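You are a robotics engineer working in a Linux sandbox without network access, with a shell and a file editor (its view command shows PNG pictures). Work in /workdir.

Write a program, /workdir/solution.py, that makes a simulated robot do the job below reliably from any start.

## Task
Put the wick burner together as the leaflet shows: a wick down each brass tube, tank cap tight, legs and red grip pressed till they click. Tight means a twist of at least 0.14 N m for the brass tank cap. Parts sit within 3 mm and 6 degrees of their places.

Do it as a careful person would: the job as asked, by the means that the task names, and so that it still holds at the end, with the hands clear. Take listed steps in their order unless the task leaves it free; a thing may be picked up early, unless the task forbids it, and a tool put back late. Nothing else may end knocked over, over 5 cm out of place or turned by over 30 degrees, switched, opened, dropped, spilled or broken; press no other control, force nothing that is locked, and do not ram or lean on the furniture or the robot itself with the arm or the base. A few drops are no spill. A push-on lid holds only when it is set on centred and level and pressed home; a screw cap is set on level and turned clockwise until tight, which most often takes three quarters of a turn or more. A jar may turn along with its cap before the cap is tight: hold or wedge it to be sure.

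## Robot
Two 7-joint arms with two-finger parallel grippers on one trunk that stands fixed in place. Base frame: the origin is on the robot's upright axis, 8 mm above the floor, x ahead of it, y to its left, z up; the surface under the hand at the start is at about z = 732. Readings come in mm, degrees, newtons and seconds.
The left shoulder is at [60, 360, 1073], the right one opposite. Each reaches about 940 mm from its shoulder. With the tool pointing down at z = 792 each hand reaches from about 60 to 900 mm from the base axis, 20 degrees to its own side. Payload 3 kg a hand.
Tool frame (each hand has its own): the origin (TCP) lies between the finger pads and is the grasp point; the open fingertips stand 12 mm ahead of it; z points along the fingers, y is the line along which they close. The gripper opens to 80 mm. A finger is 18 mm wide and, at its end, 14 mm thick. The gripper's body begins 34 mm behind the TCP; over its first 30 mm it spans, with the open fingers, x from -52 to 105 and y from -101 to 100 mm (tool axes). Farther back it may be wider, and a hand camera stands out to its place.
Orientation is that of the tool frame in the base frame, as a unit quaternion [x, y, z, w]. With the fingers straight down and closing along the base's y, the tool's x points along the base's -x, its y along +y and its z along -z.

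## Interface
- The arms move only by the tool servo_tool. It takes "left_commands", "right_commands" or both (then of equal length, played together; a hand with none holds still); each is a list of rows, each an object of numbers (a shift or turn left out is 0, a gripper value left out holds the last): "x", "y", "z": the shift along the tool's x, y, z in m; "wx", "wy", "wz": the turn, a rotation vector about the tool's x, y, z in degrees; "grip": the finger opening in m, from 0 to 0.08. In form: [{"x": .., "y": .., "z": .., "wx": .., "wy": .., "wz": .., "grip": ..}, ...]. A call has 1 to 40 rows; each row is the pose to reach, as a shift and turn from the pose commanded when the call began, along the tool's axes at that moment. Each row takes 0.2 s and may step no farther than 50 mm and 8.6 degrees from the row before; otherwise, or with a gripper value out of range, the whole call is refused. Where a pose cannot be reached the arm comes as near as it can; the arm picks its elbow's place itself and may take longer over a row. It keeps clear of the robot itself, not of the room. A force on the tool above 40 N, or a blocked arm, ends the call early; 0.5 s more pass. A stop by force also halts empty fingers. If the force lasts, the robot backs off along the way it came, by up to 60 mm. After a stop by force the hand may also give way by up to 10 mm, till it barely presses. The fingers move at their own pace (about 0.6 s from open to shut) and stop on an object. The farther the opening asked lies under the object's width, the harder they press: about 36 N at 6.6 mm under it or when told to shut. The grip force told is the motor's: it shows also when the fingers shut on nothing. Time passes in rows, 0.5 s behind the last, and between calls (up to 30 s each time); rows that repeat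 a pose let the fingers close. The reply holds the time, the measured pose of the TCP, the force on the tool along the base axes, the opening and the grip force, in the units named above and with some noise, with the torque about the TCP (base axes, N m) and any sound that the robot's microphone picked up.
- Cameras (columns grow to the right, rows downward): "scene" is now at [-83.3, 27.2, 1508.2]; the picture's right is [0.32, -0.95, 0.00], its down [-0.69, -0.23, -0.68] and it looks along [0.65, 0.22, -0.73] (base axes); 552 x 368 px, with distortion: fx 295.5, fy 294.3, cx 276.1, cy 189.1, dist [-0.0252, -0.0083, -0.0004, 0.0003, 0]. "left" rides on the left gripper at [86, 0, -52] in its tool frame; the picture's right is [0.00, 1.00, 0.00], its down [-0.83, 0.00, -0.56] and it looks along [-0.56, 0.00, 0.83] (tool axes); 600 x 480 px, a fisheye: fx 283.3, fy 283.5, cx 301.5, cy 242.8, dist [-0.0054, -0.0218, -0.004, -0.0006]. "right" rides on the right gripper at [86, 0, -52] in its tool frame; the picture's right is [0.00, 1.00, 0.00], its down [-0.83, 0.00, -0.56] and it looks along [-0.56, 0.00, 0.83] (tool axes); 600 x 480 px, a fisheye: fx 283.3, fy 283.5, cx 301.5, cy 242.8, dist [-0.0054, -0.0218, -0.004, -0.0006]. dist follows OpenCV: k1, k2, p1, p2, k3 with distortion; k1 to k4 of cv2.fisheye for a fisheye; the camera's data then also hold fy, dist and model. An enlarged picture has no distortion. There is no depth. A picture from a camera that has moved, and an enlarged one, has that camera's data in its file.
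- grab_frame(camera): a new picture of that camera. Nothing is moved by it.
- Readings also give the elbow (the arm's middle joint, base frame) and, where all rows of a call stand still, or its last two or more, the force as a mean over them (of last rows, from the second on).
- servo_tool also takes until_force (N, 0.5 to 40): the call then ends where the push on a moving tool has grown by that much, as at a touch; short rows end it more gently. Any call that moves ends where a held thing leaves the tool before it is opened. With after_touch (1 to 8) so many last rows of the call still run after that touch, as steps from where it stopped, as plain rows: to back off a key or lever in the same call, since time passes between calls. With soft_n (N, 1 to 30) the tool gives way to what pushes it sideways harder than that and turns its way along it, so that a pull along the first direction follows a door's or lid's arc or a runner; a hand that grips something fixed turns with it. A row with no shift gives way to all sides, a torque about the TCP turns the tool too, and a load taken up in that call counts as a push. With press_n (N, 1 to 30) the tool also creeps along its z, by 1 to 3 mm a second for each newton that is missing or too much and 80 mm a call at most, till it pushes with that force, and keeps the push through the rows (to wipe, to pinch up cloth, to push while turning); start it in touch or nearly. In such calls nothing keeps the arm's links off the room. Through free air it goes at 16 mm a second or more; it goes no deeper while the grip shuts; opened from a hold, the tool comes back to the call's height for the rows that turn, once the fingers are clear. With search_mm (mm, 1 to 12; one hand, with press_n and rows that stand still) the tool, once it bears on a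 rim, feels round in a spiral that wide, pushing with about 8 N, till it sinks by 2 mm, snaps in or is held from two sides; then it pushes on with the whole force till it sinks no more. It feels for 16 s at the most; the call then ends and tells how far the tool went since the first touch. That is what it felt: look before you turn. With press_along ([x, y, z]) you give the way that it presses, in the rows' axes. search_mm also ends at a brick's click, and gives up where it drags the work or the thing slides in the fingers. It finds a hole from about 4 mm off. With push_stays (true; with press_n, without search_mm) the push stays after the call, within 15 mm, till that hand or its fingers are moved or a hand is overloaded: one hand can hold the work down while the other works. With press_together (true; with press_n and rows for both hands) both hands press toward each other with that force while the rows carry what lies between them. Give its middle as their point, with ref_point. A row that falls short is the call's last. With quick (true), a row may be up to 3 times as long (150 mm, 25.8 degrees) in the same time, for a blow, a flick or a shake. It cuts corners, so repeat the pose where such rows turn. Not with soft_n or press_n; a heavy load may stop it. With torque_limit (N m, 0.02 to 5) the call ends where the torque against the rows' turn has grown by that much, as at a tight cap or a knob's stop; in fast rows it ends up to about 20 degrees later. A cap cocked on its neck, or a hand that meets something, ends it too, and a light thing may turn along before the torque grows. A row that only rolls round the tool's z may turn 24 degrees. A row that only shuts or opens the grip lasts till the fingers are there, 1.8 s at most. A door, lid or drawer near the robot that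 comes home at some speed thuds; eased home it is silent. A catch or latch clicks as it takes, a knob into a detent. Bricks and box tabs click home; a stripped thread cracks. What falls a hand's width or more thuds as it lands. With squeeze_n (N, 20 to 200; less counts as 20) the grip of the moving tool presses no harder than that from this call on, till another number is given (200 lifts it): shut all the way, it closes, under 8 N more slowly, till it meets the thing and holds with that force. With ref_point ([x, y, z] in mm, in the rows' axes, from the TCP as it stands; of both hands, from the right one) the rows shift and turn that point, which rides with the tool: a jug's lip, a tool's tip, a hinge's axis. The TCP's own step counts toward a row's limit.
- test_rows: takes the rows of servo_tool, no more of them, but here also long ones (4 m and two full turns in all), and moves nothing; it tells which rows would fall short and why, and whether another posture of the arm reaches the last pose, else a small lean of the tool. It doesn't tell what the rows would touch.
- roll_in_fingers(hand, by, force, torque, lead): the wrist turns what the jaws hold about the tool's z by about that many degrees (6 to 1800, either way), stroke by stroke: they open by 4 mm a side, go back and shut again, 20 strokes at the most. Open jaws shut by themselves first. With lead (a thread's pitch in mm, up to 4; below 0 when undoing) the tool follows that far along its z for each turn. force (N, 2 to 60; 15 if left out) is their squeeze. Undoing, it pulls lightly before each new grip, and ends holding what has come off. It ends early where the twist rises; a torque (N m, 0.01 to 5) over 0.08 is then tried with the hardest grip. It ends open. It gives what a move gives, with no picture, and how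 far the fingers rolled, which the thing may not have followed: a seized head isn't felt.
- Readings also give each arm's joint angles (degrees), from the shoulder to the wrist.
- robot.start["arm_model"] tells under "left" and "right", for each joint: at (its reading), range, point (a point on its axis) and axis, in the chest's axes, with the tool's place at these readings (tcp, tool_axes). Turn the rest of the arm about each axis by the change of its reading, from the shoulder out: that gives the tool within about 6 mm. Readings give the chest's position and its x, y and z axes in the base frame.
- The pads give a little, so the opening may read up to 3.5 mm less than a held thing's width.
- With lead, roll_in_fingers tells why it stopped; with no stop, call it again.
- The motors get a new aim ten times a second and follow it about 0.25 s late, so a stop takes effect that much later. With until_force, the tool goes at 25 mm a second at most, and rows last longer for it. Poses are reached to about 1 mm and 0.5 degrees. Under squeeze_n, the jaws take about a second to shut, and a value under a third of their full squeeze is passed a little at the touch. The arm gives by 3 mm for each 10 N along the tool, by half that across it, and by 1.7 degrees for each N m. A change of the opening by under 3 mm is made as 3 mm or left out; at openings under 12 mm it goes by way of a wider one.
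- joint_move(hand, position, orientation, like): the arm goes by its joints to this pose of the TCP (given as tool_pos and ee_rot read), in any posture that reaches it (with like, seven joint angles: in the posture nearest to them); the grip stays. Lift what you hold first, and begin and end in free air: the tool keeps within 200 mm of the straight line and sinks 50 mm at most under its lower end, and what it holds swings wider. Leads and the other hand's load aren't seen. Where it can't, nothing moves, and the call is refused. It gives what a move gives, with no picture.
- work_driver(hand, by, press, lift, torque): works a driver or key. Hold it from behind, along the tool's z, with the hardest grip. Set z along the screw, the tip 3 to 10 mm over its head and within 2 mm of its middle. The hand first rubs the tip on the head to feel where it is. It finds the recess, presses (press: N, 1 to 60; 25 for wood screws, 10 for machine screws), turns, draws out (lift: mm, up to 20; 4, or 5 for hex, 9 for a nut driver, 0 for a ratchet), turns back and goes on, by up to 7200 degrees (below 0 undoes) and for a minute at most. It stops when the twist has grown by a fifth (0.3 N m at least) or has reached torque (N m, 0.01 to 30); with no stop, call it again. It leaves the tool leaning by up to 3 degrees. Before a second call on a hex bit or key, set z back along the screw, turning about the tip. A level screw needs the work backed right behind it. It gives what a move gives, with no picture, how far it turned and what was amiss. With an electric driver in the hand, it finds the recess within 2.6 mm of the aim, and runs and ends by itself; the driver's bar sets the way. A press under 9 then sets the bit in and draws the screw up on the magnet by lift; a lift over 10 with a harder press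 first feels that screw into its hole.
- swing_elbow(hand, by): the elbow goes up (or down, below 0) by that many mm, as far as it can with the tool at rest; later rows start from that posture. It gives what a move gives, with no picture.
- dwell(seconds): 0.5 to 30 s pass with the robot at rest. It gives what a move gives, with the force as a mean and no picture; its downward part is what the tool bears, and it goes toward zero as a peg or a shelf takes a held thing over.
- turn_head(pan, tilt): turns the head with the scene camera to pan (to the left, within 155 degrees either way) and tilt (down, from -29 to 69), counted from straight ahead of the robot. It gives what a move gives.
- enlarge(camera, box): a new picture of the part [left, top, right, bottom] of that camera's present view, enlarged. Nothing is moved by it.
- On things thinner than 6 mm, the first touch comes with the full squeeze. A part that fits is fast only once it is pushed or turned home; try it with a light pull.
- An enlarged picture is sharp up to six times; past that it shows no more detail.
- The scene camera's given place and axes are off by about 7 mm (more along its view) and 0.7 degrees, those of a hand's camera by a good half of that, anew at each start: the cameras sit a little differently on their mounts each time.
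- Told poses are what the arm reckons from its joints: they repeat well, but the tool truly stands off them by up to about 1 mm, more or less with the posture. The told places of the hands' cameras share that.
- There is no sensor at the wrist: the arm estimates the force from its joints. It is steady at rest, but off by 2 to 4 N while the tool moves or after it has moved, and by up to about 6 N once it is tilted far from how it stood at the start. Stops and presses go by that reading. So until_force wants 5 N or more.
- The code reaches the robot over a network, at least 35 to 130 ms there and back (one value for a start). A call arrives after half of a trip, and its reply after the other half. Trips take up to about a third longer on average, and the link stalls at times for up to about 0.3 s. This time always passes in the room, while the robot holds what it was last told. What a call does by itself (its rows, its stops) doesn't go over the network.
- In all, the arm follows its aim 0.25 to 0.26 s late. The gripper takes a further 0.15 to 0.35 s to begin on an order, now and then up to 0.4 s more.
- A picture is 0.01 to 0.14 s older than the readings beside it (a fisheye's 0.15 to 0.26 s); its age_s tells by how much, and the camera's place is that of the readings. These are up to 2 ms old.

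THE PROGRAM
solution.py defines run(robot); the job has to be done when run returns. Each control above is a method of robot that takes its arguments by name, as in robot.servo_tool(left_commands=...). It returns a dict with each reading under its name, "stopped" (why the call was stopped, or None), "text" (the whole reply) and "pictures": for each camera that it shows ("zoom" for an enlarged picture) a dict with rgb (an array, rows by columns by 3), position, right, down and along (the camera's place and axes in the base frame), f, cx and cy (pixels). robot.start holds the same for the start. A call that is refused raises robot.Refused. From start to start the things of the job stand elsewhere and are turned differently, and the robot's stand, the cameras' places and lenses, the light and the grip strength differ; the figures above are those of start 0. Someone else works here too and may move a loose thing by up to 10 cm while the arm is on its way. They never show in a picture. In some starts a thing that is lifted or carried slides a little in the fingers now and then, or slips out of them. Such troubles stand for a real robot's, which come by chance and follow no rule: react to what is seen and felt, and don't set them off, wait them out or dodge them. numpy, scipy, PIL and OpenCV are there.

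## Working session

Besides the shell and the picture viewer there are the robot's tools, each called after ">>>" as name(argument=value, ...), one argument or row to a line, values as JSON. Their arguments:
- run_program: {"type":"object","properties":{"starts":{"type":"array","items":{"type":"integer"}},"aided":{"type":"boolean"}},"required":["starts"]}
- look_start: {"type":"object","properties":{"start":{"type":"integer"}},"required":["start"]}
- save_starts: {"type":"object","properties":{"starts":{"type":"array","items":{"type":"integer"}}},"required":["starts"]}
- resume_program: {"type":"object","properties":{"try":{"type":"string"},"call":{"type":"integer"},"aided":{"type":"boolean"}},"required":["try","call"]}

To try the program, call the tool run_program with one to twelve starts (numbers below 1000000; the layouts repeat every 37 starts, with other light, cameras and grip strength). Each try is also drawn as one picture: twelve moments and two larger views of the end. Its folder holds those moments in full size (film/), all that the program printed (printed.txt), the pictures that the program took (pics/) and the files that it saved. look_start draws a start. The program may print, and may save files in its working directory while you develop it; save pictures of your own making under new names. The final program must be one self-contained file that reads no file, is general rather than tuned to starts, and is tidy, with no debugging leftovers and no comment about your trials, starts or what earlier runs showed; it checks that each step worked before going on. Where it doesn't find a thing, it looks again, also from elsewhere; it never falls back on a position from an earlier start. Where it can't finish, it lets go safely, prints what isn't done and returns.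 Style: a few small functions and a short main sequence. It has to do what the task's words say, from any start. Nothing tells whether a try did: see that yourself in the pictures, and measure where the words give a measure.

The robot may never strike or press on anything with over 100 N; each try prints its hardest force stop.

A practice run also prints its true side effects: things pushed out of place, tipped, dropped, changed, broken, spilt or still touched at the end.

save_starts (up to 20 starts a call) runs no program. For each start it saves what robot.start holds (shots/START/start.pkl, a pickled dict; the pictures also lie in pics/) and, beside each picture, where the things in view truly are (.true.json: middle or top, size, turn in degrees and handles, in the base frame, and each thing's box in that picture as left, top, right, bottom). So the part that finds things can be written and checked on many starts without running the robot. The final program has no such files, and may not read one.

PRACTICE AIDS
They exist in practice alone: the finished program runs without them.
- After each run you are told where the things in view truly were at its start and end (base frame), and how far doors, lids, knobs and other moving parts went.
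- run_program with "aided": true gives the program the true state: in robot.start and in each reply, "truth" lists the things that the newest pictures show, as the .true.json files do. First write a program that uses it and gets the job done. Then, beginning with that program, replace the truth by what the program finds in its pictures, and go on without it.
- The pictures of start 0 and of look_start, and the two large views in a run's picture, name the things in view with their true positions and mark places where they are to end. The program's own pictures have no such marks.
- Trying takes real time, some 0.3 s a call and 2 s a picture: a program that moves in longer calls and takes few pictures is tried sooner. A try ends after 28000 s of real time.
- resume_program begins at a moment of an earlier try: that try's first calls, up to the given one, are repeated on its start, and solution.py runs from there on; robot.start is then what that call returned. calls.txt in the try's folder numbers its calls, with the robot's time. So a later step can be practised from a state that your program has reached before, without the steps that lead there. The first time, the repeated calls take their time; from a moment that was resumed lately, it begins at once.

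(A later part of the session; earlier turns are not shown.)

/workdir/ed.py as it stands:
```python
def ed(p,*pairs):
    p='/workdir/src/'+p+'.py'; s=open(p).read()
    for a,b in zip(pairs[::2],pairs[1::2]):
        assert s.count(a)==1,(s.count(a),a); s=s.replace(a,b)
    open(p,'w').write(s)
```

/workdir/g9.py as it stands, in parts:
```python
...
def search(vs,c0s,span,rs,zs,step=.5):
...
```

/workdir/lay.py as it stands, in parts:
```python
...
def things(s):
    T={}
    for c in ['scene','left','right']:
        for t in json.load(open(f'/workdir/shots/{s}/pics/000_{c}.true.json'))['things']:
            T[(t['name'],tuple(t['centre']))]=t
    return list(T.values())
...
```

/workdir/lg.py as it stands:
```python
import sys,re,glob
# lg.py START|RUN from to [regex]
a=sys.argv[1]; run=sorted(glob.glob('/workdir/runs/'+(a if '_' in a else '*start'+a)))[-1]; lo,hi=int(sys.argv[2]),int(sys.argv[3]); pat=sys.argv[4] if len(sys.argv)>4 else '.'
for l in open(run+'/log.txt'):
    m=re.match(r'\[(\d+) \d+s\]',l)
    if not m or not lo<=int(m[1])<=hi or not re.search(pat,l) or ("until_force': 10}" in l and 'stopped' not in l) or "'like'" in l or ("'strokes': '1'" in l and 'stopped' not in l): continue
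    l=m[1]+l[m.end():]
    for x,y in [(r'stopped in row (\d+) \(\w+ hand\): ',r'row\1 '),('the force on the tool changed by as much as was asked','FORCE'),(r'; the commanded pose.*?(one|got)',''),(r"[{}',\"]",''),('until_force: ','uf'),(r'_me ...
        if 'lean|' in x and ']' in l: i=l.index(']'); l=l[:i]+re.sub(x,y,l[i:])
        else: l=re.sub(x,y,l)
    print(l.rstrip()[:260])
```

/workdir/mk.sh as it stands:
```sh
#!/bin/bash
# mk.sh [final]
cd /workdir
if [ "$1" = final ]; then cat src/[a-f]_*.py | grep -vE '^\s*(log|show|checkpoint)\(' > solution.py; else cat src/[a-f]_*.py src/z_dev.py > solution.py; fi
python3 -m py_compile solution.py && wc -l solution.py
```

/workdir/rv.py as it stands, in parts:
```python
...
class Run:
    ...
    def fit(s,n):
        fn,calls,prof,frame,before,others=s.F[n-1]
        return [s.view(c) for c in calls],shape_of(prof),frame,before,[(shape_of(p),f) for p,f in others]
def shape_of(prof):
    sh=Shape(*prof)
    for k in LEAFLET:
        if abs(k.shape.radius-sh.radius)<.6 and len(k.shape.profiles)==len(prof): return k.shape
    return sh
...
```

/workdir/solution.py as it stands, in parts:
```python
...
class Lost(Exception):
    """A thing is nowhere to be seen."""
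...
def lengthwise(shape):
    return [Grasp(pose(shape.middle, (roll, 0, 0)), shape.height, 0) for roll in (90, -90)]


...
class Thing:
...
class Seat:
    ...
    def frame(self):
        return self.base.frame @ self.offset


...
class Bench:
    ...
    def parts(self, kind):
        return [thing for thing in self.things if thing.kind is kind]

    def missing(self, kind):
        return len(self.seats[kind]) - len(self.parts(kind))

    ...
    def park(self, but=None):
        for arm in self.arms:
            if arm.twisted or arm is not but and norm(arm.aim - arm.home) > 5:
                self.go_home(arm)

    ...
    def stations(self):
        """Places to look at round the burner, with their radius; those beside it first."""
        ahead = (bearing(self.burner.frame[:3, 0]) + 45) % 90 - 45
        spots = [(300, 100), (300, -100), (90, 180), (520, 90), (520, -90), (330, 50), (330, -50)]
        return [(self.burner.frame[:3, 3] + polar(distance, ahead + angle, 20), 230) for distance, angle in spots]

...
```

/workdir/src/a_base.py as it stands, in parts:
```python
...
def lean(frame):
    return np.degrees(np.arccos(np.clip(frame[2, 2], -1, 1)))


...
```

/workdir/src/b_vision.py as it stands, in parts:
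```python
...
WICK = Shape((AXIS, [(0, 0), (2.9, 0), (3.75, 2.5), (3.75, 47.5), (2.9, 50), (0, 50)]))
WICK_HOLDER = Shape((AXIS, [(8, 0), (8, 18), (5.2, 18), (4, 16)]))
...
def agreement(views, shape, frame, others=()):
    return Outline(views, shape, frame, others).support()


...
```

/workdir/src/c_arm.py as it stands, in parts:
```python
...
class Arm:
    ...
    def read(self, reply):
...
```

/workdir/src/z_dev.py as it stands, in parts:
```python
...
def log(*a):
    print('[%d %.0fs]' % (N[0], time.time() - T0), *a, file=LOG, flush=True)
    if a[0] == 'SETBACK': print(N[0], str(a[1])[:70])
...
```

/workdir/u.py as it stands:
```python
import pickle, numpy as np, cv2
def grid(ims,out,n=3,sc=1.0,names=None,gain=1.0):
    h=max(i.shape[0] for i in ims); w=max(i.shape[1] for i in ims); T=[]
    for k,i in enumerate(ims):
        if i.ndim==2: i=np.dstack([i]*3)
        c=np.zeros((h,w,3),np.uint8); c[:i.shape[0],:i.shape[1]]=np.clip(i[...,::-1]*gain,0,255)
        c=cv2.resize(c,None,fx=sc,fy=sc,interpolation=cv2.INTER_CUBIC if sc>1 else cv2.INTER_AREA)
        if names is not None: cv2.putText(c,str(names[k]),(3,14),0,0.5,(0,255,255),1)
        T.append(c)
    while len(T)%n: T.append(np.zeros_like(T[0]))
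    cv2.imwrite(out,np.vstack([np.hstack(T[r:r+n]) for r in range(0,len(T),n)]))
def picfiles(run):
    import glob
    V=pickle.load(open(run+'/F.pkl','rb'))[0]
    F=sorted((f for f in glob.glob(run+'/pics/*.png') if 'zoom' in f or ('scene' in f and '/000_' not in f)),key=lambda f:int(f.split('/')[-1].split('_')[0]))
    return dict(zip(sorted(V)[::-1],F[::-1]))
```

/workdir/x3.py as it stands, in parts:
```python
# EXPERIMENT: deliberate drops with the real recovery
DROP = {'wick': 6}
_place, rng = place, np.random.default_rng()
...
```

View /workdir/v/a.png

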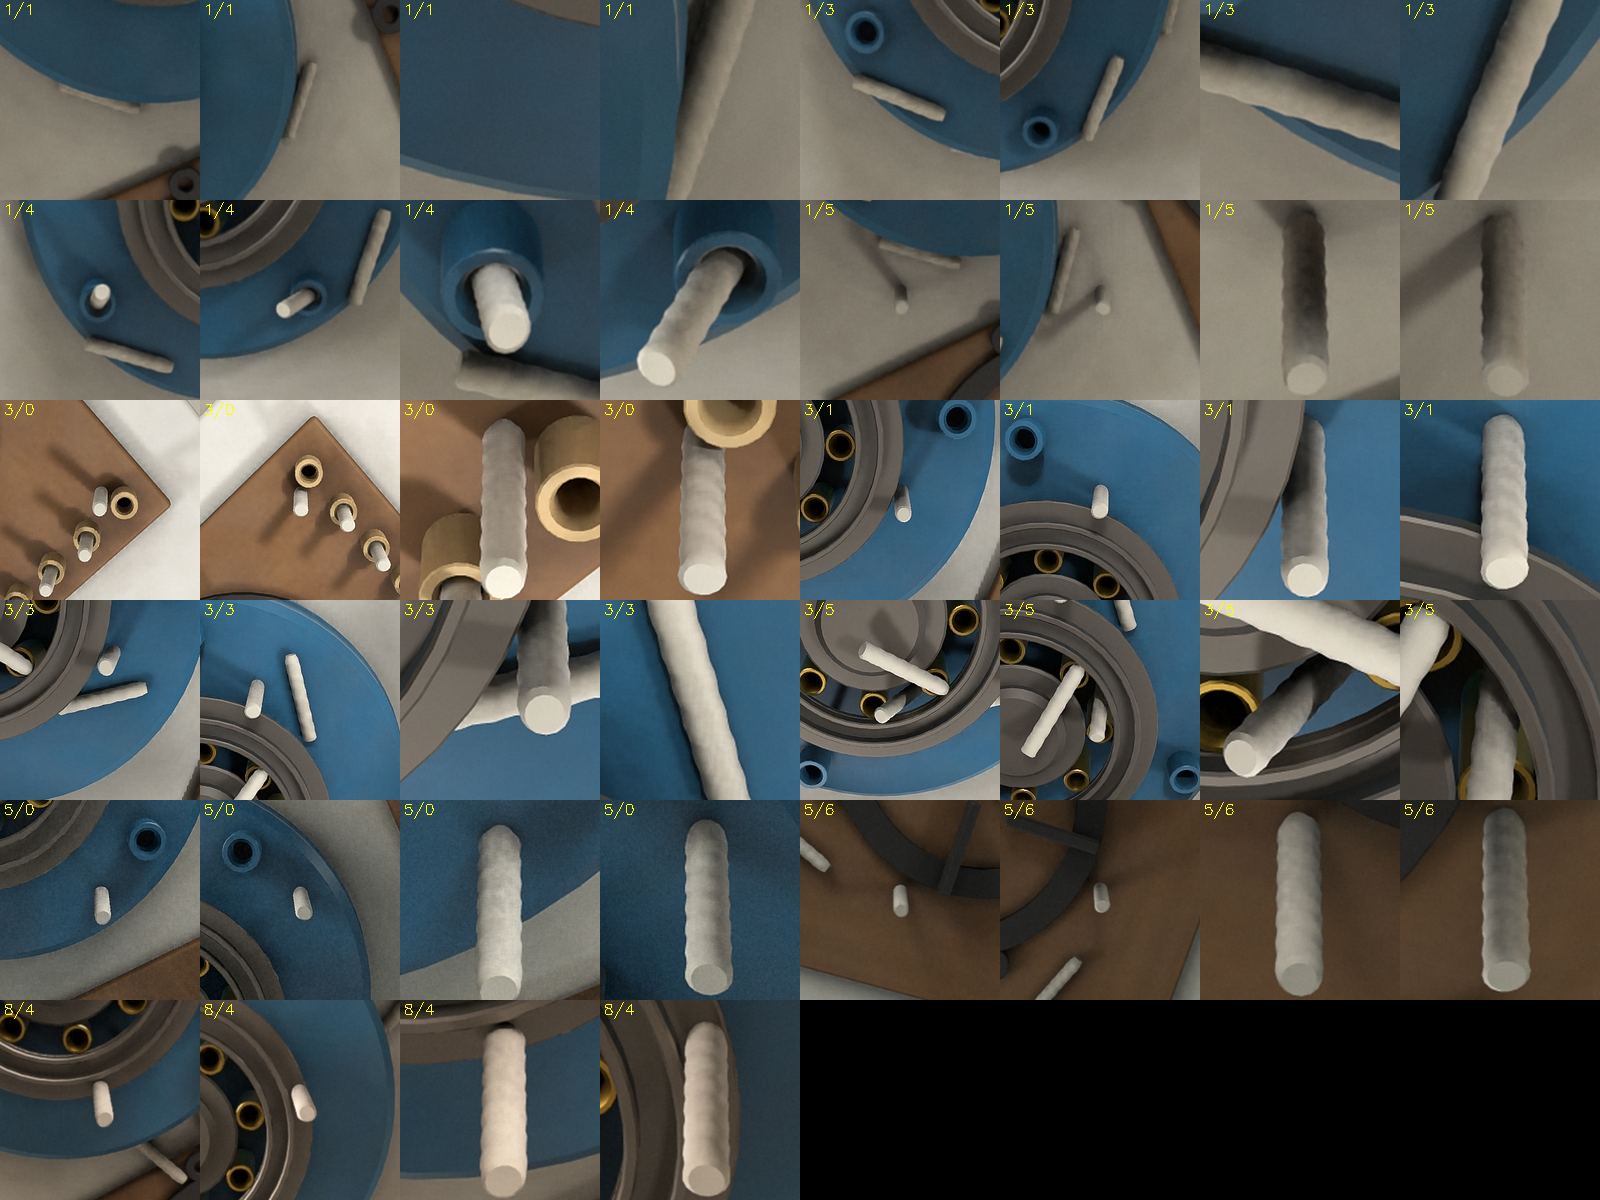

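```bash
cd /workdir; cat > t33.py <<'E'
import re,glob,cv2,numpy as np
from u import grid
ims=[];N=[]
for st in (26,30,33,34,35):
    d='runs/030_start%d'%st; T=open(d+'/log.txt').read(); seen=[]
    L=[(int(m[1]),float(m[2]),float(m[3]),np.array(m[4].split(),float),float(m[5])) for m in re.finditer(r"o(\d+)_inspect r3 \['([\d.]+)', '([\d.]+)'\] \[(.*?)\] lean ([\d.]+)",T)]
    floor=float(re.search(r"_burner.*?\] \[(.*?)\]",T)[1].split()[2]); k=0
    for n,a,b,p,l in L:
        if a+b<1.1 or any(np.linalg.norm(p-s)<55 for s in seen): continue
        seen.append(p); im=cv2.imread(glob.glob(d+'/o%03d_*'%n)[0])[...,::-1]; k+=1
        for x,s in ((0,a),(600,b)): ims.append(im[100:500,x+100:x+500].copy()); N.append('%d %d %.2f z%d l%d'%(st,n,s,p[2]-floor,l))
    print(st,len(L),sum(a+b>1.06 for n,a,b,*_ in L),k)
grid(ims[:80],'/workdir/v/a.png',10,0.45,N)
E
python3 t33.py
```

```text
26 402 47 15
30 442 87 27
33 428 58 16
34 457 91 17
35 74 23 10
```

View /workdir/v/a.png

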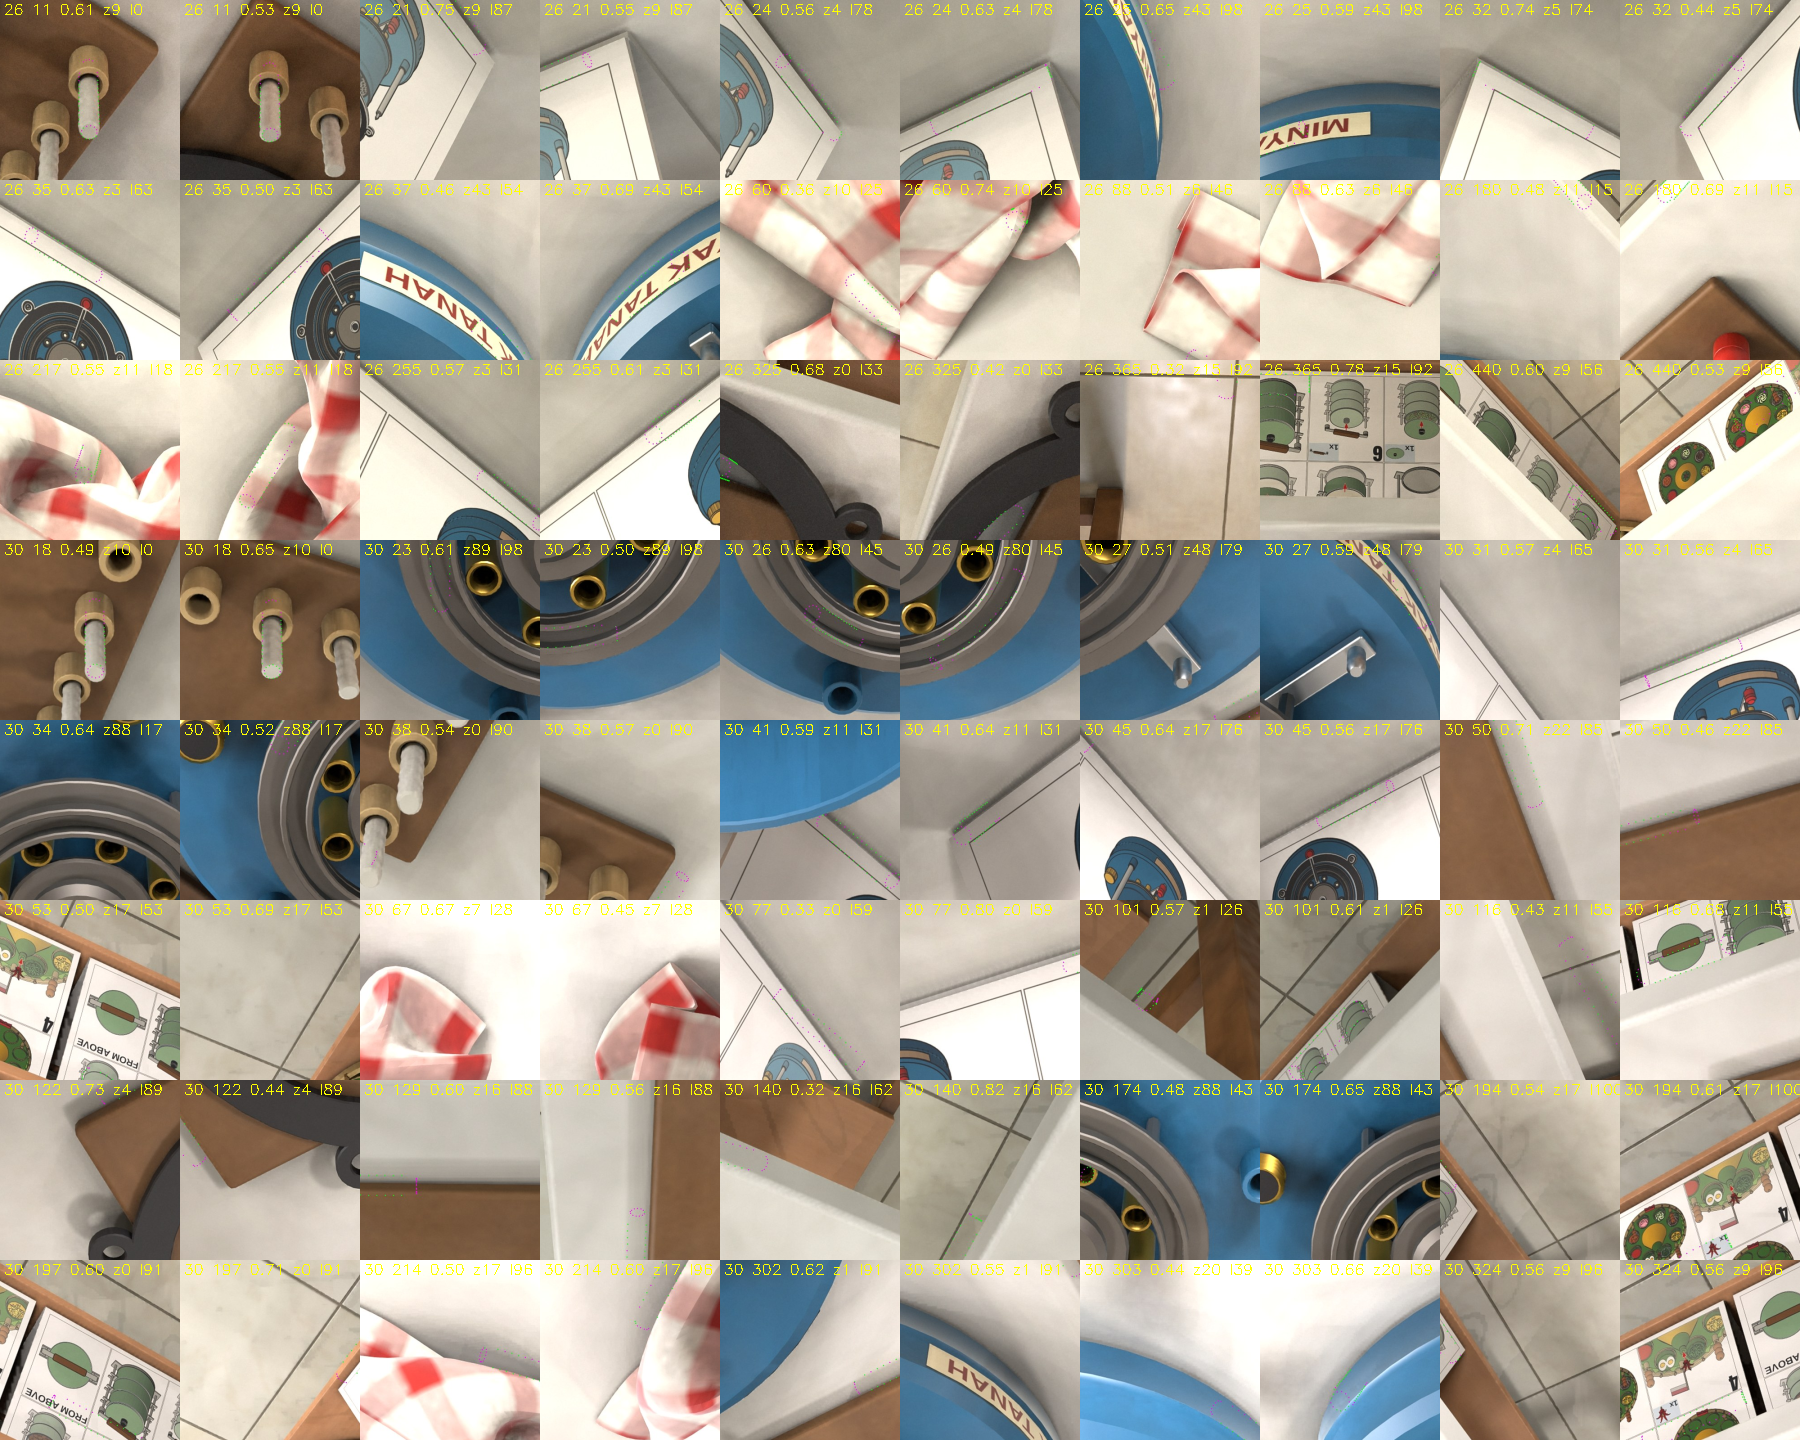

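```bash
cd /workdir && cat > t34.py <<'E'
from rv import *
import re
H=[]
for st in (26,30,33,34,35):
    T=open('runs/030_start%d/log.txt'%st).read(); floor=float(re.search(r"_burner.*?\] \[(.*?)\]",T)[1].split()[2]); prev=None
    for m in re.finditer(r"o(\d+)_inspect r3 \['([\d.]+)', '([\d.]+)'\] \[(.*?)\] lean ([\d.]+)|seek wick ([\d.]+) \[(.*?)\]",T):
        p=np.array((m[4] or m[7]).split(),float)
        if m[1] and prev is not None and norm(p-prev)<20 and not(float(m[5])<3 and abs(p[2]-floor-10)<4): H.append(((float(m[2])+float(m[3]))/2,min(float(m[2]),float(m[3]))))
        prev=p
H=np.array(H); print(len(H),np.histogram(H[:,0],[0,.5,.55,.58,.6,.62,.64,.66,.68,.7,1])[0])
for name in ('030_start35','023_start115'):
    R=Run(name); floor=R.F[0][3][2,3]
    for n,f in enumerate(R.F,1):
        if 'inspect' in f[0] and shape_of(f[2]) is WICK and lean(f[3])<3 and abs(f[3][2,3]-floor-10)<4:
            v,sh,fr,_,_=R.fit(n); print(name,n,'%.2f %.2f'%(agreement(v,sh,fr),agreement(v,sh,fr,[(WICK_HOLDER,fr)])))
E
OMP_NUM_THREADS=1 python3 t34.py; python3 lg.py 030_start29 640 690 'SETB|short|reach|burner|inspect|plan' | cut -c1-200; grep -h 'END cpu' runs/030*/log.txt
```

```text
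749 [617  79  31  10   6   2   1   3   0   0]
030_start35 27 0.65 0.81
023_start115 49 0.66 0.81
643 SETBACK JOLT burner pan ring
645 l t1623 [760.7 -22.9 975.3] F [3.4 -0.5 -3.4] op 51.8 30.4 left hand out of reach approached as far as the arm can: row 13 (row 13: the arm is stretched; short by 4.0 mm and 2.0 degrees)
649 l t1641 [751.9 -35.4 981.1] F [2.0 1.3 -4.9] op 51.8 31.4 left hand out of reach approached as far as the arm can: row 35 (row 35: the arm is stretched; short by 20.0 mm and 0.0 degrees)
654 SETBACK the left arm falls short
661 o148_burner r122 [0.68 0.63] [749.5 -62.5 741.6] lean 0.0
669 o149_inspect r111 [0.70 0.59] [653.6 174.0 747.7] lean 0.2
669 plan pan ring cost 16 hop 4+2 left w50 weak0 tilts [-10 -10]
[682 2868s] END cpu 419
[701 2949s] END cpu 424
[690 3061s] END cpu 502
[1117 7045s] END cpu 2021
```

```bash
cd /workdir && python3 - <<'E'
from ed import ed
ed('a_base','''class Lost(Exception):
    """A thing is nowhere to be seen."""''','''class Hopeless(Exception):
    """There is no point in trying again."""''','''first = itemgetter(0)''','''TIME_LIMIT = 3600
first = itemgetter(0)''')
ed('c_arm','''        self.joints = np.array(reply[self.name + "_joint angles"])''','''        self.time, self.joints = reply["time"], np.array(reply[self.name + "_joint angles"])''')
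ed('d_plan','''    reversible: bool = False
''','''    reversible: bool = False
    likeness: float = 0.53  # the agreement with the pictures from which it counts as found
''','''drop=13, holder=WICK_HOLDER, reversible=True),''','''
         drop=13, holder=WICK_HOLDER, reversible=True, likeness=0.65),''','''lengthwise(WICK), \n''','''lengthwise(WICK),\n''')
ed('e_bench','return len(self.seats[kind]) - len(self.parts(kind))','return max(0, len(self.seats[kind]) - len(self.parts(kind)))',
'''        self.park(but=arm)
        views = []''','''        if arm.time > TIME_LIMIT:
            raise Hopeless("the job takes too long")
        self.park(but=arm)
        views = []''','raise Lost("the tank','raise Hopeless("the tank','raise Lost(f"a','raise Hopeless(f"a',
'''                break
        if score > 0.53:
            self.things.append(Thing(shape, frame, kind))
''','''                if score > kind.likeness:
                    self.things.append(Thing(shape, frame, kind))
                return
''',
'''        for (centre, radius), slant in itertools.product([*places, (self.burner.middle, 140), *self.stations()], (10, 30)):
''','''        likely = itertools.product((10, 30), [*places, (self.burner.middle, 140)])
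        for slant, (centre, radius) in [*likely, *itertools.product([20], self.stations())]:
''','''                for score, frame in itertools.islice(seen, 3):
                    log('seek', kind.name, round(score, 2), frame[:3, 3].round(), round(lean(frame)), self.missing(kind))
                    if self.missing(kind):''','''                for score, frame in itertools.islice(seen, 3):
                    log('seek', kind.name, round(score, 2), frame[:3, 3].round(), round(lean(frame)), self.missing(kind))
                    if self.missing(kind) and score > 0.75 * kind.likeness:''')
ed('f_job','(Failed, Lost, robot.Refused)','(Failed, Hopeless, robot.Refused)')
ed('z_dev',"            N[0] += 1; r =","            assert time.time() - T0 < 4200, 'DEV real time'\n            N[0] += 1; r =")
E
sed -i 's/Lost/Hopeless/g' x3.py; sed -i "s/DROP = {'wick': 6}/DROP = {'wick': 4}/" x3.py; ./mk.sh final; python3 lint.py; grep -n Lost solution.py t2*.py
```

```text
1225 solution.py
unknown attrs ['Refused', 'enlarge', 'grab_frame', 'joint_move', 'roll_in_fingers', 'servo_tool', 'start', 'test_rows', 'turn_head', 'weakness']
unknown names []
unused ['_', '__init__', 'run']
longest line 144
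```

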